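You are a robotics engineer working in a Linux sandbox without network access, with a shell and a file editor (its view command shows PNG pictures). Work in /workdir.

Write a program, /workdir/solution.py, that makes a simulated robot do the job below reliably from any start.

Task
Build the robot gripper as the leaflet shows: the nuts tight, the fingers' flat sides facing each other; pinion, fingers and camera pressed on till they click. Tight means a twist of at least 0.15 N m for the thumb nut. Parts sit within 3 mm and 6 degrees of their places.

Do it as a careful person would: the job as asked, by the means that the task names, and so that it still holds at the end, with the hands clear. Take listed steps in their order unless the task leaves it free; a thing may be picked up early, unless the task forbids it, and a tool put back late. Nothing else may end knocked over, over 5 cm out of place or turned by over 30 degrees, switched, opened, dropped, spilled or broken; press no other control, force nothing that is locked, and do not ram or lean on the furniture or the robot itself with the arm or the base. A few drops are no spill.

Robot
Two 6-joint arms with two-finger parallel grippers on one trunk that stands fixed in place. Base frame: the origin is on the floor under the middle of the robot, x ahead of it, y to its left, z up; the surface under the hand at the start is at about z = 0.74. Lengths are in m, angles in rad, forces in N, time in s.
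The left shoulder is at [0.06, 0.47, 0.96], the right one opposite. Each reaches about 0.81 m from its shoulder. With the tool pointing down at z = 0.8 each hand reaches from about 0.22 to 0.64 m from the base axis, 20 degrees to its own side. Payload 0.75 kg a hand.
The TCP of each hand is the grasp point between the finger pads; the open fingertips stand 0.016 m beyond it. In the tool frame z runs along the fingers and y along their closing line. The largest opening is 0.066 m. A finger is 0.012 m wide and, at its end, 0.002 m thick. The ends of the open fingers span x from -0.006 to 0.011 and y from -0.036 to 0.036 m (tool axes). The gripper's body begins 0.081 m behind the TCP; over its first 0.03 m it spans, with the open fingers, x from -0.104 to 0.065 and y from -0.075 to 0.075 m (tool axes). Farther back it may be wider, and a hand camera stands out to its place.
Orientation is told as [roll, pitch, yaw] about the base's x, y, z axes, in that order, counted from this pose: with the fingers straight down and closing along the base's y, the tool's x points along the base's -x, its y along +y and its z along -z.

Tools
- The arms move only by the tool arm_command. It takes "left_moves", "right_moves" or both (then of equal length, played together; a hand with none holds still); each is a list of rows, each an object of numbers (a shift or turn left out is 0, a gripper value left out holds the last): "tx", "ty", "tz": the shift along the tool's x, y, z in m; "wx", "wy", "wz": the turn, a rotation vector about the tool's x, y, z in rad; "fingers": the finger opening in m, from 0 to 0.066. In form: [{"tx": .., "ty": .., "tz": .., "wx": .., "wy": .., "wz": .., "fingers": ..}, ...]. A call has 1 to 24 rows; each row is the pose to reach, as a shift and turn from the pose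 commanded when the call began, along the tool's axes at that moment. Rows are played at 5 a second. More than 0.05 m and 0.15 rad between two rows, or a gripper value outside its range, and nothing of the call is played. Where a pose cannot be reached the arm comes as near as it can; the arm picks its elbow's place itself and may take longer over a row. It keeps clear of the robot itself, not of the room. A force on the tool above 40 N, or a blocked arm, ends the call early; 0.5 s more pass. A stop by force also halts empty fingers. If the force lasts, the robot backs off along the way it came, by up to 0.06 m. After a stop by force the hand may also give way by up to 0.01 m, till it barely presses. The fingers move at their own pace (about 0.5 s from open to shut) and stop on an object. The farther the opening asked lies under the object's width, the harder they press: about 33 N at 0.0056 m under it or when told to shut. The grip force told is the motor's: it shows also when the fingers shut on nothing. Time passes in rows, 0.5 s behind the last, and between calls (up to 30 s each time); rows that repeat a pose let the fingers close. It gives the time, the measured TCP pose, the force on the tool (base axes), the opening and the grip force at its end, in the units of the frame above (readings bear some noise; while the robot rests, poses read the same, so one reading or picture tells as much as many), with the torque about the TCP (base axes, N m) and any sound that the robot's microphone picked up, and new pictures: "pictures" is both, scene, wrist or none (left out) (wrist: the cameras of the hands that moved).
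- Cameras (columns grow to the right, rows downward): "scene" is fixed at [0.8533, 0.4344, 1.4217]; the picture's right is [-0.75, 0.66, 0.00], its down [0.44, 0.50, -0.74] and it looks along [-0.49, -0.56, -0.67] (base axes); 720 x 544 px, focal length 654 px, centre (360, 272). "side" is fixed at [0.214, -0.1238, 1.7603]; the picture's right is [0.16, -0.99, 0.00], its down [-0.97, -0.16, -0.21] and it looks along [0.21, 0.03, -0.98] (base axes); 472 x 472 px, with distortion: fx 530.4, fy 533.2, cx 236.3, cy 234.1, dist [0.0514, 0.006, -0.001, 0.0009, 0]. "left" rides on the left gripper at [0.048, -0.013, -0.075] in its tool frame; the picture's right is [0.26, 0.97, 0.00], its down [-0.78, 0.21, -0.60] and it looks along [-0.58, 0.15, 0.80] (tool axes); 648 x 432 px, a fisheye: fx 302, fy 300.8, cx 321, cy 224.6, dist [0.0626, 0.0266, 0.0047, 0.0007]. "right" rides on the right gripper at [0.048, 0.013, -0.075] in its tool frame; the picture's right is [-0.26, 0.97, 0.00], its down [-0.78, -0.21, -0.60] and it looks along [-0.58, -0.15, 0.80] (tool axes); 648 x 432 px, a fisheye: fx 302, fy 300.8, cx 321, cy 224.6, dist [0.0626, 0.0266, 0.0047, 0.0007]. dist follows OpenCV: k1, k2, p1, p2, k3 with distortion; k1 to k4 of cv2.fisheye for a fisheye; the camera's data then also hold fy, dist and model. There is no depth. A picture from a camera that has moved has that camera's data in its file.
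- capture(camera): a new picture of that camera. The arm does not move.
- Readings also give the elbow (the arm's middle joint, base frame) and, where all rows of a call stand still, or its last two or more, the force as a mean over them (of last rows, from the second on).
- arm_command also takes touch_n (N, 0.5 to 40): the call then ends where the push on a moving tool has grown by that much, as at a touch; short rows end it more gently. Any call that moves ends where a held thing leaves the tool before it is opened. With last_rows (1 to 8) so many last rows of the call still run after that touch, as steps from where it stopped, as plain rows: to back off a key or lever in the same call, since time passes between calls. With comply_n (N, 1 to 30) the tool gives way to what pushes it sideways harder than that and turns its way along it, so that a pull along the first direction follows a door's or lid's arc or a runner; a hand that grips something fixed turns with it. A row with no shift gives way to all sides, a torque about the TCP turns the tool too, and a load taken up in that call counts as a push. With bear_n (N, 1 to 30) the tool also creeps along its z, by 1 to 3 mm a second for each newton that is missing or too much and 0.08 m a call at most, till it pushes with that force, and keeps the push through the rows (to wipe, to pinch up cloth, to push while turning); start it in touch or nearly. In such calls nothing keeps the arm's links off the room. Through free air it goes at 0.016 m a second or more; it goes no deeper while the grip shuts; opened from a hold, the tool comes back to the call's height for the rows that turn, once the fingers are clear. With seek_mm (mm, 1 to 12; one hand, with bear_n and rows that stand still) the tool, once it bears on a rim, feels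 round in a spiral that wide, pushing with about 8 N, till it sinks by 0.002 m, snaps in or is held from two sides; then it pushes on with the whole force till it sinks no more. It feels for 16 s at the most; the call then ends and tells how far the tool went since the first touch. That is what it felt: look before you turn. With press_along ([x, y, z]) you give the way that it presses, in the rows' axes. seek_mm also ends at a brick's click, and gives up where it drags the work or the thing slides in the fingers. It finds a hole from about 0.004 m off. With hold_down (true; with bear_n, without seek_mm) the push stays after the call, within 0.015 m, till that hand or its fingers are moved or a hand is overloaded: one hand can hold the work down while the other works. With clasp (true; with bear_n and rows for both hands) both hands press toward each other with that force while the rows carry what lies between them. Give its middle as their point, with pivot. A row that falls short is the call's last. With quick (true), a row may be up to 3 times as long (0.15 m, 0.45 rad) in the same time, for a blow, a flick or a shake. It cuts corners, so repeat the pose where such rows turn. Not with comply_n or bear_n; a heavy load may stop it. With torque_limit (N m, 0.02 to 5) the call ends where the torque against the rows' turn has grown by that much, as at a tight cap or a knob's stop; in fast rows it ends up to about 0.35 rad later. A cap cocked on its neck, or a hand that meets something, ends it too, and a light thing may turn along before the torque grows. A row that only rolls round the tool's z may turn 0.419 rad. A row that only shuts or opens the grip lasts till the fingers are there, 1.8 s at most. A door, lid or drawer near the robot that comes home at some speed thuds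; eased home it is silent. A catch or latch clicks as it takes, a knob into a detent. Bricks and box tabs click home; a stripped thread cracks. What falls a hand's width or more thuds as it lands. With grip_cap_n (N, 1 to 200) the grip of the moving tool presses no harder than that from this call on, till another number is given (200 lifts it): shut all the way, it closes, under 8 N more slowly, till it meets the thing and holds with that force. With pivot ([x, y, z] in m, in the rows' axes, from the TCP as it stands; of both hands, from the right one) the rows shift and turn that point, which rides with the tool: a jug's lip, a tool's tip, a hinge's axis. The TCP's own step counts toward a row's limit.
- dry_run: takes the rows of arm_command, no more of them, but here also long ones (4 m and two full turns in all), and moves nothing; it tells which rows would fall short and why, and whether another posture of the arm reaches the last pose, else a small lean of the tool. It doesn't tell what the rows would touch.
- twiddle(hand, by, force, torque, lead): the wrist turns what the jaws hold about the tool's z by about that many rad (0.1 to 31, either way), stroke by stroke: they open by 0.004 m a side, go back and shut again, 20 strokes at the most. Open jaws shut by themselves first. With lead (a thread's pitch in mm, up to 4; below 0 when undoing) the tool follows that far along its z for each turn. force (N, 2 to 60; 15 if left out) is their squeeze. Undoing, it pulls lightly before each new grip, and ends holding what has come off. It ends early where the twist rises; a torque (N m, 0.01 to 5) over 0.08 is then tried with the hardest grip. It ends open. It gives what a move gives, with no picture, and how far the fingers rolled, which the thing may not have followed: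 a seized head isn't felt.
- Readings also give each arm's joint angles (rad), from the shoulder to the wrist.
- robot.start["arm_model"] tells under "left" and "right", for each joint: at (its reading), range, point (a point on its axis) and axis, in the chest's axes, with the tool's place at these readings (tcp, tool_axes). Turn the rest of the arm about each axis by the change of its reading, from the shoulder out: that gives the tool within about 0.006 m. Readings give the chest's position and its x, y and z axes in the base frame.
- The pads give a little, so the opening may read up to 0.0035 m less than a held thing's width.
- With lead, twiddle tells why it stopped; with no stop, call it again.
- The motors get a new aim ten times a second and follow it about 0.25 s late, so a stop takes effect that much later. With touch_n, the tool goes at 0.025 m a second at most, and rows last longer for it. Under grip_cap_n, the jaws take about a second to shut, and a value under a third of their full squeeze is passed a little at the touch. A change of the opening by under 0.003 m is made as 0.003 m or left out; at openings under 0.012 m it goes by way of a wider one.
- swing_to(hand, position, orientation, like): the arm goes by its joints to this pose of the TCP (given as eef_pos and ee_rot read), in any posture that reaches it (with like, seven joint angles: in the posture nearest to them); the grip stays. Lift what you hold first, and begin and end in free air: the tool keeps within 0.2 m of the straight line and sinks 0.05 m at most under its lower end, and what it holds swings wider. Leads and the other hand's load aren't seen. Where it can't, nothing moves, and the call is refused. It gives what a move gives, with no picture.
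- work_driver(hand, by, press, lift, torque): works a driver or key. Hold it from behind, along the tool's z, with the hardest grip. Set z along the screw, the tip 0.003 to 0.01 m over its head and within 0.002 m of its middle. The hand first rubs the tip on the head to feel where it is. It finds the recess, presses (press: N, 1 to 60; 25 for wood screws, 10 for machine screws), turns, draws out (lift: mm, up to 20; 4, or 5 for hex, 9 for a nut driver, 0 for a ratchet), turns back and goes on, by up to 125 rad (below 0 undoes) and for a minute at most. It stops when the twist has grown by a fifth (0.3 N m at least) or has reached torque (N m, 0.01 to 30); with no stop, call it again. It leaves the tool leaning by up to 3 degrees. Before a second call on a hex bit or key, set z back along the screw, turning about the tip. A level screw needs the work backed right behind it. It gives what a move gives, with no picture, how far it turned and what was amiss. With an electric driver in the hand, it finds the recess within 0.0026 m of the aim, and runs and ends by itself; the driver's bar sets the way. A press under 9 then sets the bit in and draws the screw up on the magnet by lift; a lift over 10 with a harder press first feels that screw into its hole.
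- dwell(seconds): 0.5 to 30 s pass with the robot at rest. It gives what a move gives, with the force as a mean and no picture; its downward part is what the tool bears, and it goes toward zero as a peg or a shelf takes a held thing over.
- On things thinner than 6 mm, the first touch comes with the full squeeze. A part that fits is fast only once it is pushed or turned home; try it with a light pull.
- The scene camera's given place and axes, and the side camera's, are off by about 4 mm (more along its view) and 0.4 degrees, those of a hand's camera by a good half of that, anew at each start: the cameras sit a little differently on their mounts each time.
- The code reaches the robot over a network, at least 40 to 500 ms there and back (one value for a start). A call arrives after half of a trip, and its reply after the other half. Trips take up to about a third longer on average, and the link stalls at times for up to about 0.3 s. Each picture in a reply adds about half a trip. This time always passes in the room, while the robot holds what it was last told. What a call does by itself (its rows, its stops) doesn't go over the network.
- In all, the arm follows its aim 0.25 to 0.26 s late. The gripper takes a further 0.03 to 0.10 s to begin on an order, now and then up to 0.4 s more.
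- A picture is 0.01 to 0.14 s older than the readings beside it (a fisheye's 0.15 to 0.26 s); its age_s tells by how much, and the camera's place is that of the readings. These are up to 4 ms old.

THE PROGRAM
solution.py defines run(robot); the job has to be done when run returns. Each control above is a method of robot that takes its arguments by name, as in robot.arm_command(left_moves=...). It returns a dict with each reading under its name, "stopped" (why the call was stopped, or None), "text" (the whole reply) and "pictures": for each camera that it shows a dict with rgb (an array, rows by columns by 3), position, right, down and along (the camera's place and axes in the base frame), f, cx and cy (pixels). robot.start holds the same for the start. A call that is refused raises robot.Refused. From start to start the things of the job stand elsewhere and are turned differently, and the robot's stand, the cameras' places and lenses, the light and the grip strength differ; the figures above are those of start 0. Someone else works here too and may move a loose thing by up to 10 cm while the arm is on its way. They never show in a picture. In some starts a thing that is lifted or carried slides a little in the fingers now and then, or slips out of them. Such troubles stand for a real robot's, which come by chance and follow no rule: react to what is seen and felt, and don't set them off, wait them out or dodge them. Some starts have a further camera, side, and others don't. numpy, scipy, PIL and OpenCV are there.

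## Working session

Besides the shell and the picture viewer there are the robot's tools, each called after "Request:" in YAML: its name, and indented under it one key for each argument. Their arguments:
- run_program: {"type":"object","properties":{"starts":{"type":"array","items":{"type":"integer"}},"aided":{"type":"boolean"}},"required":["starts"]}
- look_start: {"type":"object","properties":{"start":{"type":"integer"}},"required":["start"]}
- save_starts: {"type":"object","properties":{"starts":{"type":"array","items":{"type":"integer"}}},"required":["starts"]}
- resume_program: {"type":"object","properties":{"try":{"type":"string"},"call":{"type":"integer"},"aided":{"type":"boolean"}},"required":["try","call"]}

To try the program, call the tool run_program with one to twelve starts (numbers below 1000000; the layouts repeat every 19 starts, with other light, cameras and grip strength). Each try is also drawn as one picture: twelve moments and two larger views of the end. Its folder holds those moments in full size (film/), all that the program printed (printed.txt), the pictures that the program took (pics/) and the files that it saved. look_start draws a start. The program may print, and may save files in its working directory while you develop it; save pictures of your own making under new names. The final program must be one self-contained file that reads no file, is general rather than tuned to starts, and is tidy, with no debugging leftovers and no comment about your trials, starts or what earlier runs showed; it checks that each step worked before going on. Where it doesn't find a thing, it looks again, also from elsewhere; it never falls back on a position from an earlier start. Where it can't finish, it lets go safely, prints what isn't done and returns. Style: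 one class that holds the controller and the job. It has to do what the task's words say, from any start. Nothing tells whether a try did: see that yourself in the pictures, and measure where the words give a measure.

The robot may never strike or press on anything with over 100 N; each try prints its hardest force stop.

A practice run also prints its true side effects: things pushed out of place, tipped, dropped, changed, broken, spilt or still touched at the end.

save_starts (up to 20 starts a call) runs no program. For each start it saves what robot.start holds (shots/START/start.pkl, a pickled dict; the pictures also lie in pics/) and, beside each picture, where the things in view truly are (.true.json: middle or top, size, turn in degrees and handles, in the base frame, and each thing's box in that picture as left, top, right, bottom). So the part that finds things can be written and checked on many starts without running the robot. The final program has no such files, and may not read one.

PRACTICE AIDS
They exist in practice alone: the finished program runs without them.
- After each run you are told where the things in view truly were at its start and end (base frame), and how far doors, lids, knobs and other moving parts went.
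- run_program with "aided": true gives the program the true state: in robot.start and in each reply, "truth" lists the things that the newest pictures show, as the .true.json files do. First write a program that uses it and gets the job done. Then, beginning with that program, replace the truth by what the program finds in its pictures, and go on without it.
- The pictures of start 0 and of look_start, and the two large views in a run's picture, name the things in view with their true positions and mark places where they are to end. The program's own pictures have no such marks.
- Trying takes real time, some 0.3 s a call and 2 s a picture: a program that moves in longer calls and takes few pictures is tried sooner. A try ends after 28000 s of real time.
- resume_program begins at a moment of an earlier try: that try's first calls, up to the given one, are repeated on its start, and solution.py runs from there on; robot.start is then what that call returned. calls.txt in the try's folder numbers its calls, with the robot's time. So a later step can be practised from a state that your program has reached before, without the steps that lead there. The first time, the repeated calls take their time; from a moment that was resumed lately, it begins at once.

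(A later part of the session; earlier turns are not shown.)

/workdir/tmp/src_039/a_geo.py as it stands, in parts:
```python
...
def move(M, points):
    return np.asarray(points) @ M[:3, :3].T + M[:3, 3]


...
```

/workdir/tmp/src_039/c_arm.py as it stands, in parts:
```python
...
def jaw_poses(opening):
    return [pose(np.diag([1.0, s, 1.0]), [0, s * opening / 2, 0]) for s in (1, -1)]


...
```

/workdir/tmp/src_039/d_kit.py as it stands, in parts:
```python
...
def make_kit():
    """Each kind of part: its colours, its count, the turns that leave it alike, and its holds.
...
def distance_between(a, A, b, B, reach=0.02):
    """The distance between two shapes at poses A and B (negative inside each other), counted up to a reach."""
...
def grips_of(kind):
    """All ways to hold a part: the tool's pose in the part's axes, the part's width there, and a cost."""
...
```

```bash
cd /workdir; cat src/j_nut.py; sed -n 85,274p src/d_kit.py
```

```text
from i_fit import *


class Nuts(Fitter):

    # ------------------------------------------------------------ the thumb nuts

    def can_turn_at(self, arm, tool, things):
        q = backward(arm.shoulder, tool)
        return np.isfinite(strain(arm, q)) and q[2] > 0.55 and self.clearance(arm, tool, NUT_OPENING, things, False) > MM

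    def arc(self, tool, centre, steps):
        """Tool poses on a clockwise turn about an upright axis."""
        return [nudged(tool, np.r_[0, 0, 0, -UP * STROKE_STEP * k], centre) for k in range(steps + 1)]

    def free_steps(self, arm, tools, things):
        """How many steps a hand that holds a nut can make through some poses; -1 if it cannot even begin."""
        return next((k for k, tool in enumerate(tools) if not self.can_turn_at(arm, tool, things)), len(tools)) - 1

    def start_nut(self, arm, job):
        """Set a nut on its stud and turn it in a little; once the thread may have taken, it is not lifted again."""
        step, things, options = job.step, self.obstacles(), []
        for place in [job.place, *step.place @ job.kind.alike]:
            on_stud = self.base @ shift(UP * step.depth) @ place
            tool = on_stud @ inverse(arm.load.hold)
            steps = self.free_steps(arm, self.arc(tool, on_stud[:3, 3], 16), things)
            high = strain(arm, backward(arm.shoulder, shift(UP * 0.015) @ tool))
            options.append((STROKE_STEP * steps - 3 * high if steps >= 0 else -np.inf, max(steps, 0), place))
        _, steps, job.place = max(options, key=lambda option: option[0])
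        job.goal = job.place
        off = self.approach(arm, job)
        job.caught = off[2] < step.depth + 0.0015 and np.hypot(*off[:2]) < 2 * MM
        while job.landings < 16:
            if not job.caught:
                off = self.land(arm, job, (0, 0), step.depth + 0.007, step.depth - 0.005)
            job.caught = np.hypot(*off[:2]) < 2.2 * MM
            if job.caught:
                start = shift(-job.base[:3, :3] @ (off[:3] - UP * (step.depth - 0.003))) @ arm.tool
                path = backward(arm.shoulder, np.array(self.arc(start, (start @ arm.load.hold)[:3, 3], steps)))
                self.follow(arm, path, rest=1, pictures='wrist')
                off = self.observe(arm, job)
                self.note('started', job, off, steps)
                job.caught = np.hypot(*off[:2]) < 2.2 * MM
                if job.caught:
                    step.turned = STROKE_STEP * steps
                    self.relax(arm)
                    return self.leave(arm, job)
                self.follow(arm, path[::-1])
        raise Trouble('the nut does not take on its stud')

    def best_stroke(self, centre, things):
        """The arm, its first tool pose and the number of steps for the longest turn of a nut whose middle is at a point."""
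        options = []
        for arm, tilt in itertools.product(self.arms, (0, 0.2, -0.2, 0.35, -0.35, 0.5, -0.5, 0.65, -0.65, 0.8, -0.8)):
            if any(option[0] > 4.5 * (1 - 0.5 * abs(tilt)) for option in options):
                continue
            turns = [rot_z(-a) @ DOWN @ rot_y(tilt) for a in np.arange(0, 2 * np.pi, STROKE_STEP)]
            tools = [pose(R, centre - R @ PADS) for R in turns]
            free = [self.can_turn_at(arm, tool, things) for tool in tools]
            for i, tool in enumerate(tools):
                if free[i] and not free[i - 1]:
                    steps = min((free[i:] + free[:i]).index(False) - 1, 40)
                    options.append((min(STROKE_STEP * steps, 4.5) * (1 - 0.5 * abs(tilt)) - 0.1 * arm.parked, arm, tool, steps))
        if not options or max(option[0] for option in options) < 0.3:
            raise Trouble('no hand can turn the nut')
        return max(options, key=lambda option: option[0])[1:]

    def twist_felt(self, arm):
        """The clockwise twist that the hand puts on what it holds, by how far its last joint trails the command."""
        return STIFFNESS[5] * (self.lag(arm)[5] - FRICTION[5]) / -arm.tool[2, 2]

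    def tighten(self, step):
        """Turn a nut that has taken on its stud down, stroke by stroke, till it holds a firm twist."""
        nut, seat = step.part, self.base @ step.place @ shift(UP * NUT_GRIP)
        arm, first, steps = self.best_stroke(seat[:3, 3], self.obstacles(nut))
        first = inverse(seat) @ first
        view = self.look_from(arm, self.base @ step.place @ shift(UP * 0.03) @ first @ shift((0, 0, -0.015)), fingers=NUT_OPENING)
        base, poses, most = self.sight_assembly(view, self.base), [], step.turned + 12 * 2 * np.pi
        if not self.sight_part(view, base, nut)[0]:
            self.confirm(step, [])
            self.travel(self.use(arm), view.tool, fingers=NUT_OPENING)
        self.keep_up_with(base)
        base = shift(move(base, step.place[:3, 3]) - move(self.base, step.place[:3, 3])) @ self.base
        while step.turned < most:
            seat = base @ shift(nut.place[:3, 3] + UP * NUT_GRIP)
            if poses:
                back = [M for M in poses[::-1] if angle_of(M @ inverse(poses[0])) > STROKE_STEP / 2]
                self.follow(arm, backward(arm.shoulder, np.array(back + [seat @ first] * 2)))
            elif not self.come_down(arm, seat @ first):
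                raise Trouble('the hand met something beside the nut')
            self.work_fingers(arm, 0)
            if not NUT_HELD[0] < arm.opening < NUT_HELD[1]:
                raise Trouble('the fingers did not close on the nut as they should')
            poses = self.arc(seat @ first, seat[:3, 3], steps)
            done, tight = self.stroke(arm, poses, step.turned / (2 * np.pi))
            step.turned += STROKE_STEP * done
            self.set_place(nut, UP * max(0, NUT_RUN - 0.9 * PITCH * step.turned / (2 * np.pi)))
            self.note('stroke', step, arm, done, len(poses), tight)
            self.relax(arm)
            self.work_fingers(arm, NUT_OPENING)
            if tight:
                self.glide(arm, arm.tool @ shift((0, 0, -0.035)), rest=1, pictures='wrist')
                return self.check_nut(step, self.hand_view(arm))
            poses = poses[:round(done) + 1]
        raise Trouble('the nut does not get tight')

    def check_nut(self, step, view):
        """A nut that takes a firm twist is tight only if it has come down on the keeper."""
        known = step.part.place[2, 3] - step.part.goal[2, 3]
        self.set_place(step.part, np.zeros(3))
        if not self.check_part(step.part, [view]) and (known > 2 * MM or step.doubts < 2):
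            step.doubts += 1
            self.set_place(step.part, UP * max(known, 2 * MM))
            raise Trouble('the nut has not come down')

    def stroke(self, arm, poses, turns):
        """Turn a gripped nut, which has had so many turns, through some tool poses; gives the steps made and whether it is tight.

        Where the twist rises the hand creeps on and feels it; near the thread's end some of the way is kept for that."""
        path = backward(arm.shoulder, shift(-UP * 0.003) @ np.array(poses))
        path = np.array([np.interp(np.arange(5 * len(path) - 4) / 5, np.arange(len(path)), angles) for angles in path.T]).T
        near_end = (turns + len(poses) * STROKE_STEP / (2 * np.pi)) * PITCH > NUT_RUN - 0.8 * MM and len(poses) > 6
        needed = max(0.15, TIGHT - 0.05 * max(0, turns - NUT_RUN / PITCH - 0.5))
        done, end = 0, len(path) - 1 - 15 * near_end
        while done + 5 <= end:
            stopped = self.send(arm, self.aims_along(arm, path[done + 5:end + 1:5], rest=1), torque_limit=0.16)
            done = max(done, int(np.argmin(np.abs(path - arm.q) @ (1, 1, 1, 1, 1, 5)))) if stopped else end - (end - done) % 5
            self.note('turned', arm, stopped, self.twist_felt(arm))
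            if arm.opening < NUT_HELD[0]:
                raise Trouble('the nut slipped out of the fingers')
            if stopped or near_end and self.twist_felt(arm) > 0.11:
                for done in range(done + 2, min(done + 17, len(path)), 2):
                    self.follow(arm, path[done - 1:done + 1], rest=1)
                    self.note('creep', arm, done, self.twist_felt(arm))
                    if self.twist_felt(arm) > needed:
                        return done / 5, True
        return done / 5, False
            holds=[((0, y, z), X, 60, (y / 40) ** 2 + (z - 8) / 12) for y in (-39, -20, 0, 20, 39) for z in (8, 13)]),
        Rec(name='pinion', colours=('orange', 'yellow'), count=1, alike=full,
            holds=[((0, 0, 13), X, 13, 0), ((0, 0, 15.5), X, 13, 0.1), ((0, 0, 5.5), X, 20, 0.9), ((0, 0, 2), X, 20, 1),
                   ((0, 0, 8), UP, 16, 1.5)]),
        Rec(name='rack', colours=('blue',), count=2, alike=half[:1],
            holds=[((0, 10, 13), Y, 20, 0), ((0, 10, 17), Y, 20, 0.3), ((0, 10, 17.5), X, 16, 0.3),
                   ((0, 10, 24), X, 7.6, 0.5), ((0, 10, 24), Y, 9.6, 0.5), ((-5, 10, 11), Y, 20, 0.5), ((6, 10, 8), Y, 20, 1)]
            + [((13.15, y, 7), X, 7.7, 1) for y in (32, 52)] + [((13.15, y, 5), UP, 10, 1) for y in (32, 52)]),
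        Rec(name='keeper', colours=('white',), count=2, alike=half + [rot_x(np.pi), rot_y(np.pi)],
            holds=[((0, y, z), X, 15, (y / 60) ** 2 + abs(y) / 300 + cost)
                   for y in (-48, -15, 0, 15, 48) for z, cost in ((3.5, 0), (0.5, 0), (5, 0.3), (-1, 0.3))]),
        Rec(name='nut', colours=('yellow', 'orange'), count=4, alike=full,
            holds=[((0, 0, 10), X, 21.5, 0), ((0, 0, 14), X, 21.5, 0.4), ((0, 0, 6), X, 21.5, 1), ((0, 0, 8), UP, 16, 1.5)]),
        Rec(name='finger', colours=('red',), count=2, alike=half[:1],
            holds=[((0, -3, z), X, 16, abs(z - 25) / 40) for z in (8, 15, 25, 35, 44)]
            + [((0, 0, 8), Y, 18, 1), ((0, -4.5, 56), X, 10.9, 1), ((0, -4.5, 56), Y, 4.8, 1)]),
        Rec(name='pad', colours=('black',) + dark, count=2, alike=half,
            holds=[((0, 0, z), line, width, cost + abs(z - 11) / 15) for z in (6, 11, 16)
                   for line, width, cost in ((X, 18, 0), (Y, 12, 0.2))]
            + [((0, y, 11), X, 18, cost) for y, cost in ((-3, 0.5), (3, 0.5), (-5, 1), (5, 1))] + [((0, 0, 11), UP, 22, 1.5)]),
        Rec(name='camera', colours=dark, count=1, alike=half,
            holds=[((0, 0, z), line, width, abs(z - 22) / 20) for z in (17, 22, 30) for line, width in ((Y, 26), (X, 22))]),
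    ]
    shapes = part_shapes()
    for kind in kinds:
        kind.shape = kind.core = kind.hull = shapes[kind.name]
        if kind.name == 'pinion':
            kind.core = make_shape([rod(0, 0, 9, 0, 2), rod(0, 0, 6, 2, 16)])
            kind.hull = make_shape([rod(0, 0, 10.35, 0, 8), rod(0, 0, 6.35, 8, 16)])
        kind.shape.colours, kind.colour = kind.colours, kind.colours[0]
        kind.centre = centre_of(kind.core)
        kind.round = len(kind.alike) == len(full)
        looks = kind.alike + [rot_x(np.pi), rot_y(np.pi)] * (kind.name == 'pad')
        kind.alike, kind.looks_alike = (np.array([pose(R, kind.shape.middle - R @ kind.shape.middle) for R in turns])
                                        for turns in (kind.alike, looks))
        kind.rests = distinct(kind, resting_ups(kind.core), 0.1)
        kind.ups = np.array([N[:3, :3] @ up for up in kind.rests for N in kind.alike])
        kind.stands = kind.rests[:1] + [up for up in kind.rests[1:] if kind.round and abs(up[2]) < 0.3
                                        or footing(kind, turn_onto(up, UP), unit(circle(0, 0, 0, 1))).min() > 0.2]
        kind.leans = distinct(kind, spread_directions(110), 0.22)
        kind.edge_count = mean_edge_count(kind.shape)
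        kind.upright = 3 if kind.name == 'nut' else 1.5
        kind.dip, kind.drop = (2.5 * MM, 3 * MM) if kind.name == 'keeper' else (0, 0)
        kind.clicks = kind.name in ('pinion', 'finger', 'camera')
        kind.forces = (14, 21, 27, 32, 36, 36) if kind.clicks else {'keeper': (), 'pad': (12, 22, 22)}.get(kind.name, (10,))
        kind.play = {'rack': 8, 'pad': 4.5}.get(kind.name, 2.8) * MM
        kind.snug = {'camera': 1.5, 'pad': 4.5}.get(kind.name, 0) * MM
        kind.grips = None
    return {kind.name: kind for kind in kinds}


def mean_edge_count(shape):
    """How many edge points a picture of a shape shows on average."""
    counts = []
    for way in spread_directions(12):
        f1, f2 = shape.n1 @ way, shape.n2 @ way
        facing = np.where(shape.kind == 1, f1 * f2 < 0, np.maximum(f1, f2) > 0.03)
        counts.append((~blocked(shape, shape.middle + way, shape.points[facing])).sum())
    return np.mean(counts)


def spread_directions(n):
    z, a = 1 - (2 * np.arange(n) + 1) / n, np.arange(n) * np.pi * (3 - np.sqrt(5))
    return np.stack([np.sqrt(1 - z * z) * np.cos(a), np.sqrt(1 - z * z) * np.sin(a), z], -1)


def centre_of(shape):
    cloud = np.stack(np.meshgrid(*np.linspace(shape.low, shape.high, 25)[1::2].T), -1).reshape(-1, 3)
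    return cloud[depth_in(shape, cloud) > 0].mean(0)


def resting_ups(shape):
    """The directions, in a shape's axes, that point up when it rests on a level surface."""
    centre = centre_of(shape)
    faces = np.unique(ConvexHull(shape.corners).equations.round(6), axis=0)
    heights = -(faces[:, :3] @ centre + faces[:, 3])
    feet = centre + faces[:, :3] * heights[:, None]
    stable = (feet @ faces[:, :3].T + faces[:, 3]).max(1) < 1e-6
    return -faces[stable, :3][np.argsort(faces[stable, 2])]


def at_rest(kind, M):
    return (kind.ups @ M[2, :3]).max() > 0.995


def footing(kind, R, ways):
    """How far a part that rests turned by R can be tilted toward each of some level directions before it topples."""
    corners = (kind.core.corners - kind.centre) @ R.T
    low = corners[:, 2].min()
    return np.arctan2((corners[corners[:, 2] < low + 0.05 * MM] @ ways.T).max(0), -low)


def tipped(kind, M, grips):
    """For each grip, a pose on one edge from which a part tips to its rest at M, and that keeps the hand more upright."""
    shape, fingers = kind.shape, (M @ grips)[:, :3, 2]
    ways = unit(fingers * (1, 1, 0))
    angles = np.clip(np.arccos(np.clip(-fingers[:, 2], -1, 1)) - 0.5, 0, 0.55 * np.maximum(footing(kind, M[:3, :3], ways), 0))
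    poses = np.tile(M, (len(grips), 1, 1))
    poses[:, :3, :3] = Rotation.from_rotvec(np.cross(UP, ways) * angles[:, None]).as_matrix() @ M[:3, :3]
    poses[:, :2, 3] = (move(M, shape.middle) - poses[:, :3, :3] @ shape.middle)[:, :2]
    poses[:, 2, 3] = move(M, shape.corners)[:, 2].min() - (poses[:, 2, :3] @ shape.corners.T).min(1)
    return poses


def distinct(kind, ups, angle):
    kept = []
    for up in ups:
        if all((kind.alike[:, :3, :3] @ up @ other).max() < np.cos(angle) for other in kept):
            kept.append(up)
    return kept


def turn_onto(a, b):
    """The shortest rotation that takes direction a to direction b."""
    axis = np.cross(a, b)
    if np.linalg.norm(axis) < 1e-6:
        return np.eye(3) if a @ b > 0 else turn(np.pi * unit(np.cross(a, X if abs(a[0]) < 0.9 else Y)))
    return turn(unit(axis) * np.arctan2(np.linalg.norm(axis), a @ b))


def laid(shape, R, xy, floor):
    """The pose of a shape turned by R, with its middle over xy, that just touches a floor."""
    return pose(R, np.r_[xy - (R @ shape.middle)[:2], floor - (shape.corners @ R[2]).min()])


def postures(kind, ups, steps):
    """Rotations that bring each of these directions up, at so many headings; of alike ones only one."""
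    out = []
    for up in ups:
        same = int((kind.alike[:, :3, :3] @ up @ up > 0.9999).sum())
        out += [rot_z(2 * np.pi * i / steps) @ turn_onto(up, UP) for i in range(max(1, steps // same))]
    return out


def distance_between(a, A, b, B, reach=0.02):
    """The distance between two shapes at poses A and B (negative inside each other), counted up to a reach."""
    least = reach
    if np.linalg.norm(move(A, a.middle) - move(B, b.middle)) < a.radius + b.radius + reach:
        D = inverse(A) @ B
        for shape, points in ((a, move(D, b.points)), (b, move(inverse(D), a.points))):
            points = points[((points > shape.low - least) & (points < shape.high + least)).all(1)]
            if len(points):
                least = min(least, -depth_in(shape, points).max())
    return least


def grips_of(kind):
    """All ways to hold a part: the tool's pose in the part's axes, the part's width there, and a cost."""
    if kind.grips is None:
        found = []
        for (point, line, width, cost), sign, a in itertools.product(kind.holds, (1, -1), np.radians(np.arange(0, 360, 7.5))):
            z = turn(line * a) @ (X if line[2] else -UP)
            R = np.stack([np.cross(sign * line, z), sign * line, z], 1)
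            grip = pose(R, np.array(point) * MM - R @ PADS)
            if distance_between(PALM, grip, kind.hull, np.eye(4)) > 3 * MM and all(
                    distance_between(JAW, grip @ N, kind.hull, np.eye(4), 0.002) > 0.3 * MM for N in jaw_poses((width + 2) * MM)):
                turns = kind.alike[:12] if kind.round and not line[2] else [np.eye(4)]
                found += [(N @ grip, width * MM, cost) for N in turns]
        poses, widths, costs = map(np.array, zip(*found))
        kind.grips = Rec(poses=poses, widths=widths, costs=costs.astype(np.float32))
    return kind.grips


def slanted(tools, slant):
    """Tool poses turned about their finger pads by a slant: angles about the upright and about their own x and y."""
    at_pads = tools @ pose(rot_x(slant[1]) @ rot_y(slant[2]), PADS)
    at_pads[..., :3, :3] = rot_z(slant[0]) @ at_pads[..., :3, :3]
    return at_pads @ shift(-PADS)


def unlike(kind, A, B):
    """The angle between two poses of a part, short of the turns that leave its outline alike."""
    traces = np.einsum('ij,nji->n', A[:3, :3].T @ B[:3, :3], kind.looks_alike[:, :3, :3])
    return float(np.arccos(np.clip((traces.max() - 1) / 2, -1, 1)))


def steps_of_leaflet():
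    """The leaflet's steps: the kind of part, its pose in the base's axes, how deep it goes on (mm), and its slider.

    A slider is a rack with its finger and pad; it is free to move along the track."""
    half = rot_z(np.pi)
    steps = [('servo', None, (0, -11, 6), 12, 0), ('track', None, (0, 0, 42), 26.4, 0), ('pinion', None, (0, 0, 51), 5.6, 0),
             ('rack', None, (0, -42, 46), 11, -1), ('rack', half, (0, 42, 46), 11, 1),
             ('keeper', None, (22.5, 0, 57), 11.4, 0), ('keeper', None, (-22.5, 0, 57), 11.4, 0)]
    steps += [('nut', None, (x, y, 61.5), 6.9, 0) for x, y in STUDS]
    steps += [('finger', half, (0, -32, 65), 10, -1), ('finger', None, (0, 32, 65), 10, 1),
              ('pad', None, (0, -27.5, 113.2), 16.3, -1), ('pad', None, (0, 27.5, 113.2), 16.3, 1),
              ('camera', None, (-49, 0, 8.5), 11.5, 0)]
    return [Rec(number=number, name=name, place=pose(R, np.array(p) * MM), depth=depth * MM, slider=slider,
                part=None, done=False, doubts=0, turned=0) for number, (name, R, p, depth, slider) in enumerate(steps)]
```

```bash
cd /workdir; cat > /tmp/t22.py <<'E'
import glob,re,collections,numpy as np
rows=[]
for f in sorted(glob.glob('runs/0[34]*/log.txt')):
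    L=open(f).read().split('\n')
    for i,l in enumerate(L):
        m=re.search(r'STARTED \[([^\]]*)\] (\d+)',l)
        if not m: continue
        e=np.array(m.group(1).split(),float)
        tr=[x for x in L[max(0,i-8):i] if 'TRY' in x]
        t=re.search(r'TRY nut (\d+) \[([^\]]*)\].* z (\S+) .*Fz (\S+)',tr[-1]) if tr else None
        nxt=[x for x in L[i+1:i+90] if re.search('STARTED|TROUBLE|DONE',x)]
        pl=[x for x in L[i+1:i+12] if 'PLACED' in x]
        p=re.search(r'fill \S+ \[([^\]]*)\] \[([^\]]*)\]',pl[0]) if pl else None
        h=re.search(r'in \S+ \[([^\]]*)\]',L[i-2]) if 'hold' in L[i-2] else None
        out=nxt[0].split('] ',1)[1][:42] if nxt else '?'
        rows.append((f.split('/')[1],l.split()[0],e,int(m.group(2)),t and (np.hypot(*np.array(t.group(2).split(),float)).round(1),float(t.group(3))),p and (np.array(p.group(1).split(),float),np.array(p.group(2).split(),float)),h and np.hypot(*np.array(h.group(1).split(),float)[3:5]).round(1),out))
ok=[r for r in rows if r[-1].startswith('DONE')]
print(len(rows),len(ok)); P=lambda v: np.percentile(v,[0,5,25,50,75,95,100]).round(1)
print('z',P([r[2][2] for r in ok]),'aside',P([np.hypot(*r[2][:2]) for r in ok]),'try aside',P([r[4][0] for r in ok if r[4]]),'try z',P([r[4][1] for r in ok if r[4]]),'\nplaced aside',P([np.hypot(*r[5][0][:2]) for r in ok if r[5]]),'pz',P([r[5][0][2] for r in ok if r[5]]),'tilt',P([r[6] for r in ok if r[6] is not None]))
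for r in rows:
    if not r[-1].startswith('DONE') or (r[2][2]>6.3 and np.hypot(*r[2][:2])>1.2): print(*r)
E
python /tmp/t22.py
```

```text
144 134
z [4.3 5.  5.5 5.7 6.1 6.6 7.6] aside [0.  0.1 0.3 0.5 0.7 1.  1.4] try aside [0.1 0.2 0.4 0.6 0.8 1.4 2.2] try z [-2.2 -1.7 -1.1 -0.8 -0.5  0.   0.8] 
placed aside [0.  0.1 0.2 0.3 0.5 1.4 1.9] pz [-1.3 -0.5 -0.1  0.3  0.5  1.   1.5] tilt [0.  0.1 0.2 0.3 0.5 1.  3.1]
035_start5 [235 [0.8 0.8 5.4] 4 (np.float64(0.3), -1.9) (array([ 0.2, -0.1,  0. ]), array([-0.2, -0.3, -0. ])) 0.3 TROUBLE the nut has not come down
035_start5 [334 [-3.2  1.1 -2.6] 4 (np.float64(1.5), -3.7) None 0.2 STARTED [-3.9  1.3  2.7] 4 
035_start5 [338 [-3.9  1.3  2.7] 4 (np.float64(0.2), -2.0) None 16.6 STARTED [-4.5  0.9  2.3] 7 
035_start5 [341 [-4.5  0.9  2.3] 7 (np.float64(1.9), -7.6) None 0.0 TROUBLE the nut does not take on its stud
035_start5 [370 [ 1.4 -2.2  9. ] 5 (np.float64(1.3), -4.5) None 0.2 TROUBLE the nut sits badly in the fingers
035_start5 [405 [ 0.8  7.5 20.8] 0 (np.float64(1.5), 14.9) None 6.8 STARTED [ 8.4 -2.9 19.5] 7 
035_start5 [414 [ 8.4 -2.9 19.5] 7 (np.float64(1.9), 8.1) None 1.2 TROUBLE the nut does not take on its stud
037_start35 [225 [ 3.6 -0.6  8. ] 13 (np.float64(1.6), 0.8) (array([ 0.3, -0.3,  0.3]), array([-0.3, -0.7,  0.2])) 0.3 STARTED [-1.2  0.4  7.1] 12 
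037_start35 [228 [-1.2  0.4  7.1] 12 (np.float64(0.8), -0.6) (array([ 0.3, -0.3,  0.3]), array([-0.3, -0.7,  0.2])) 0.3 DONE 7 nut cpu 83 mem 240
040_start58 [406 [1.1 1.3 7.1] 10 (np.float64(1.3), 0.5) (array([3. , 1.6, 2.1]), array([-1.5,  2. ,  0.1])) 2.6 TROUBLE the fingers did not close on the n
040_start65 [428 [-1.1 -0.8  6.5] 16 (np.float64(0.4), 0.4) (array([0.2, 0. , 0.5]), array([ 0.7, -0.2, -0.1])) 0.2 DONE 9 nut cpu 174 mem 238
040_start68 [466 [3.8 3.5 6.7] 8 (np.float64(2.2), 0.1) (array([-0.1, -0.1, -0. ]), array([-0.3,  0.5, -0.4])) 2.0 STARTED [-0.5 -0.2  5.2] 8 
```

```bash
cd /workdir; cat > /tmp/t23.py <<'E'
import sys; sys.path.insert(0,'/workdir/dev')
from dbg import *
import collections
kit=make_kit()
for name,kind in kit.items():
    G=grips_of(kind); D=collections.defaultdict(list)
    for g,w in zip(G.poses,G.widths):
        if kind.round and name and abs(g[1,1])>0.01 and abs(g[2,1])<0.5: continue
        d=min(distance_between(JAW,g@N,kind.hull,np.eye(4),0.003) for e in (6,12,18) for N in jaw_poses(w+e*MM))
        D[(tuple(r1(move(g,PADS))+0),round(w*1e3,1))].append((round(np.degrees(np.arccos(np.clip(-g[2,2],-1,1)))),round(d*1e3,1)))
    for k,v in D.items():
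        bad=sorted(set(x for x in v if x[1]<1.5))
        if bad: print(name,[float(x) for x in k[0]],k[1],len(v),bad[:14])
E
python /tmp/t23.py; grep -h "MOVE rack" runs/0[34]*/log.txt | sed 's/.*MOVE//; s/elbow.*\] w/w/; s/left//; s/right//' | sort | uniq -c | sort -rn | head -30
```

```text
     16  rack  final [2, 15] w 20 [ 0. 10. 13.]
     16  rack  final [13, 0] w 20 [ 0. 10. 13.]
     12  rack  final [6, 8] w 20 [ 0. 10. 13.]
      9  rack  final [21, 8] w 20 [ 0. 10. 13.]
      7  rack  down [2, 2] w 20 [ 0. 10. 13.]
      6  rack  final [17, 30] w 20 [ 0. 10. 13.]
      4  rack  final [20, 15] w 16 [ 0. 10. 16.]
      3  rack  final [39, 38] w 16 [ 0.  10.  17.5]
      3  rack  final [28, 15] w 20 [ 0. 10. 13.]
      3  rack  final [20, 15] w 16 [ 0.  10.  17.5]
      2  rack  final [33, 8] w 20 [ 0. 10. 13.]
      2  rack  final [32, 30] w 16 [ 0.  10.  17.5]
      2  rack  down [6, 6] w 20 [ 0. 10. 13.]
      2  rack  down [21, 21] w 20 [ 0. 10. 13.]
      1  rack  final [9, 23] w 20 [ 0. 10. 13.]
      1  rack  final [53, 38] w 20 [ 0. 10. 13.]
      1  rack  final [51, 38] w 20 [ 0. 10. 13.]
      1  rack  final [43, 30] w 20 [ 0. 10. 13.]
      1  rack  final [34, 8] w 20 [ 0. 10. 17.]
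      1  rack  final [14, 30] w 16 [ 0.  10.  17.5]
      1  rack  final [14, 23] w 20 [ 0. 10. 13.]
      1  rack  final [13, 38] w 20 [ 0. 10. 13.]
      1  rack  final [10, 23] w 20 [ 0. 10. 13.]
      1  rack  down [8, 45] w 8 [13.2 52.   7. ]
      1  rack  down [58, 41] w 20 [ 0. 10. 13.]
      1  rack  down [39, 39] w 16 [ 0.  10.  17.5]
      1  rack  down [21, 21] w 20 [ 0. 10. 17.]Traceback (most recent call last):
  File "/tmp/t23.py", line 10, in <module>
    D[(tuple(r1(move(g,PADS))+0),round(w*1e3,1))].append((round(np.degrees(np.arccos(np.clip(-g[2,2],-1,1)))),round(d*1e3,1)))
             ^^
NameError: name 'r1' is not defined
```

```bash
cd /workdir; sed -i 's/from dbg import/from exp import/' /tmp/t23.py; python /tmp/t23.py; sed -n 57,70p src/d_kit.py
```

```text
servo [0.0, -10.0, 17.0] 34.0 72 [(90, np.float64(1.1))]
pinion [0.0, 0.0, 13.0] 13.0 2 [(0, np.float64(0.7))]
pinion [0.0, 0.0, 15.5] 13.0 46 [(22, np.float64(1.4)), (23, np.float64(1.4)), (30, np.float64(1.1)), (38, np.float64(0.8)), (38, np.float64(1.4)), (45, np.float64(0.7)), (45, np.float64(1.3)), (52, np.float64(0.6)), (52, np.float64(1.3)), (53, np.float64(0.6)), (53, np.float64(1.3)), (60, np.float64(0.6)), (67, np.float64(0.9)), (68, np.float64(0.9))]
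rack [0.0, 10.0, 13.0] 20.0 62 [(45, np.float64(1.0)), (45, np.float64(1.3)), (52, np.float64(0.3)), (52, np.float64(0.5)), (173, np.float64(0.9))]
rack [0.0, 10.0, 17.0] 20.0 66 [(75, np.float64(1.2))]
rack [0.0, 10.0, 17.5] 16.0 42 [(22, np.float64(1.3)), (23, np.float64(1.3)), (30, np.float64(0.9)), (30, np.float64(1.4)), (38, np.float64(0.7)), (38, np.float64(1.3)), (45, np.float64(0.6)), (45, np.float64(1.4)), (52, np.float64(0.7)), (53, np.float64(0.7)), (60, np.float64(0.7)), (67, np.float64(0.9)), (68, np.float64(0.9)), (75, np.float64(1.2))]
rack [0.0, 10.0, 24.0] 7.6 14 [(8, np.float64(1.0)), (8, np.float64(1.2)), (15, np.float64(0.5)), (15, np.float64(0.8)), (22, np.float64(0.4)), (23, np.float64(0.4)), (67, np.float64(0.5)), (68, np.float64(0.5))]
rack [0.0, 10.0, 24.0] 9.6 14 [(8, np.float64(1.0)), (8, np.float64(1.2)), (15, np.float64(0.5)), (15, np.float64(0.8)), (22, np.float64(0.4)), (23, np.float64(0.4)), (67, np.float64(0.5)), (68, np.float64(0.5))]
rack [-5.0, 10.0, 11.0] 20.0 66 [(45, np.float64(1.4)), (52, np.float64(0.8)), (165, np.float64(1.3))]
rack [13.2, 32.0, 7.0] 7.7 58 [(8, np.float64(1.2)), (150, np.float64(0.7)), (158, np.float64(1.1))]
rack [13.2, 52.0, 7.0] 7.7 74 [(38, np.float64(0.8)), (120, np.float64(0.6))]
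rack [13.2, 32.0, 5.0] 10.0 67 [(90, np.float64(0.4)), (90, np.float64(0.8)), (90, np.float64(1.0))]
rack [13.2, 52.0, 5.0] 10.0 76 [(90, np.float64(0.3)), (90, np.float64(1.4))]
finger [0.0, -4.5, 56.0] 10.9 50 [(38, np.float64(1.3)), (45, np.float64(1.1)), (45, np.float64(1.2)), (52, np.float64(1.2)), (53, np.float64(1.1)), (60, np.float64(1.2)), (67, np.float64(1.4)), (68, np.float64(1.4)), (82, np.float64(1.4)), (83, np.float64(1.4)), (90, np.float64(1.2))]
finger [0.0, -4.5, 56.0] 4.8 46 [(30, np.float64(1.4)), (38, np.float64(1.1)), (45, np.float64(1.0)), (52, np.float64(1.0)), (53, np.float64(1.0)), (60, np.float64(1.1)), (67, np.float64(1.3)), (68, np.float64(1.3))]
        'track': make_shape(track, track_holes + [(circle(0, 0, 8, 5.3), 1), (circle(0, 0, 0, 5.3), -1)], 1.5),
        'pinion': make_shape([rod(0, 0, 10.35, 0, 6.6), rod(0, 0, 6.35, 6.6, 15.8)], [(circle(0, 0, 0, 3.15), -1)]),
        'rack': make_shape([block(9.3, 17, 0, 62, 0, 10), block(-8, 9.3, 0, 20, 4, 10), block(-8, 8, 0, 20, 10, 18),
                            block(-3.8, 3.8, 5.2, 14.8, 18, 29)]),
        'keeper': make_shape([block(-7.5, 7.5, -74, 74, 0, 4, 3.5)],
                             [(circle(0, y, z, 3.4), s) for y in (62, -62) for z, s in ((4, 1), (0, -1))], 1.5),
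        'nut': make_shape([rod(0, 0, 10.7, 4, 16), rod(0, 0, 6.5, 0, 4)],
                          [(circle(0, 0, 16, 3.1), 1), (circle(0, 0, 0, 3.1), -1)]),
        'finger': make_shape([block(-8, 8, -9, 9, 0, 11.8), (outline(-8, 8, -9, 9, 11.8), outline(-8, 8, -9, -0.1, 48)),
                              block(-5.45, 5.45, -6.9, -2.1, 48, 64.8)], [(outline(-4, 4, -5, 5, 0), -1)]),
        'pad': make_shape([block(-8.8, 8.8, -5.8, 5.8, 0.1, 21.8)]),
        'camera': make_shape([block(-10.75, 10.75, -12.8, 12.8, 11.5, 34.3, 1.2), block(-4, 4, -6, 6, 0, 11.5),
                              rod(0, 0, 6.9, 34.3, 42.9)], [(circle(0, 0, 42.9, 4.6), 1)]),
    }
```

```bash
cd /workdir; grep -h "MOVE pinion" runs/0[34]*/log.txt | sed 's/.*MOVE//; s/elbow.*\] w/w/; s/left//; s/right//' | sort | uniq -c | sort -rn | head -30; cat dev/ed.py
```

```text
     10  pinion  final [0, 0] w 13 [ 0.  0. 13.]
      8  pinion  final [1, 0] w 13 [ 0.  0. 13.]
      7  pinion  down [0, 0] w 13 [ 0.  0. 13.]
      4  pinion  final [15, 15] w 13 [ 0.  -0.  15.5]
      4  pinion  final [15, 15] w 13 [ 0.   0.  15.5]
      3  pinion  final [15, 15] w 13 [ 0.  0. 13.]
      3  pinion  final [14, 15] w 13 [ 0.   0.  15.5]
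      2  pinion  final [8, 8] w 13 [ 0.   0.  15.5]
      2  pinion  final [37, 38] w 13 [ 0.  0. 13.]
      2  pinion  final [29, 30] w 13 [ 0.   0.  15.5]
      2  pinion  final [15, 15] w 13 [-0.   0.  15.5]
      2  pinion  down [49, 29] w 20 [0.  0.  5.5]
      2  pinion  down [20, 19] w 20 [ 0.  -0.   5.5]
      1  pinion  final [30, 30] w 13 [ 0.   0.  15.5]
      1  pinion  final [28, 30] w 13 [ 0.   0.  15.5]
      1  pinion  final [14, 15] w 13 [-0.  -0.  15.5]
      1  pinion  down [8, 8] w 20 [ 0.  -0.   5.5]
      1  pinion  down [41, 33] w 13 [ 0.   0.  15.5]
      1  pinion  down [40, 33] w 13 [ 0.  -0.  15.5]
      1  pinion  down [39, 40] w 20 [ 0.  -0.   5.5]
      1  pinion  down [39, 33] w 13 [ 0.  -0.  15.5]
      1  pinion  down [34, 40] w 13 [ 0.  -0.  15.5]
      1  pinion  down [34, 40] w 13 [ 0.   0.  15.5]
      1  pinion  down [28, 48] w 13 [-0.  -0.  15.5]
      1  pinion  down [27, 48] w 13 [-0.  -0.  15.5]
      1  pinion  down [27, 26] w 20 [0.  0.  5.5]
      1  pinion  down [21, 55] w 13 [ 0.   0.  15.5]
      1  pinion  down [21, 21] w 13 [ 0.   0.  15.5]
      1  pinion  down [21, 19] w 20 [ 0.  -0.   5.5]
      1  pinion  down [20, 21] w 13 [ 0.   0.  15.5]
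def sub(f,a,b,n=1):
    s=open('/workdir/src/'+f).read(); assert s.count(a)>=1,(f,a); open('/workdir/src/'+f,'w').write(s.replace(a,b) if n==0 else s.replace(a,b,n))
def method(f,name,new,indent='    '):
    import re
    s=open('/workdir/src/'+f).read(); a=s.index('\n'+indent+'def %s('%name)+1
    m=re.search(r'\n+(?=%s(def |# ---)|[A-Za-z#])'%indent,s[a+5:]); b=a+5+m.start() if m else len(s.rstrip('\n'))
    new=new.strip('\n')
    if not new: b+=len(m.group(0)) if m else 0
    open('/workdir/src/'+f,'w').write(s[:a]+new+s[b:])
```

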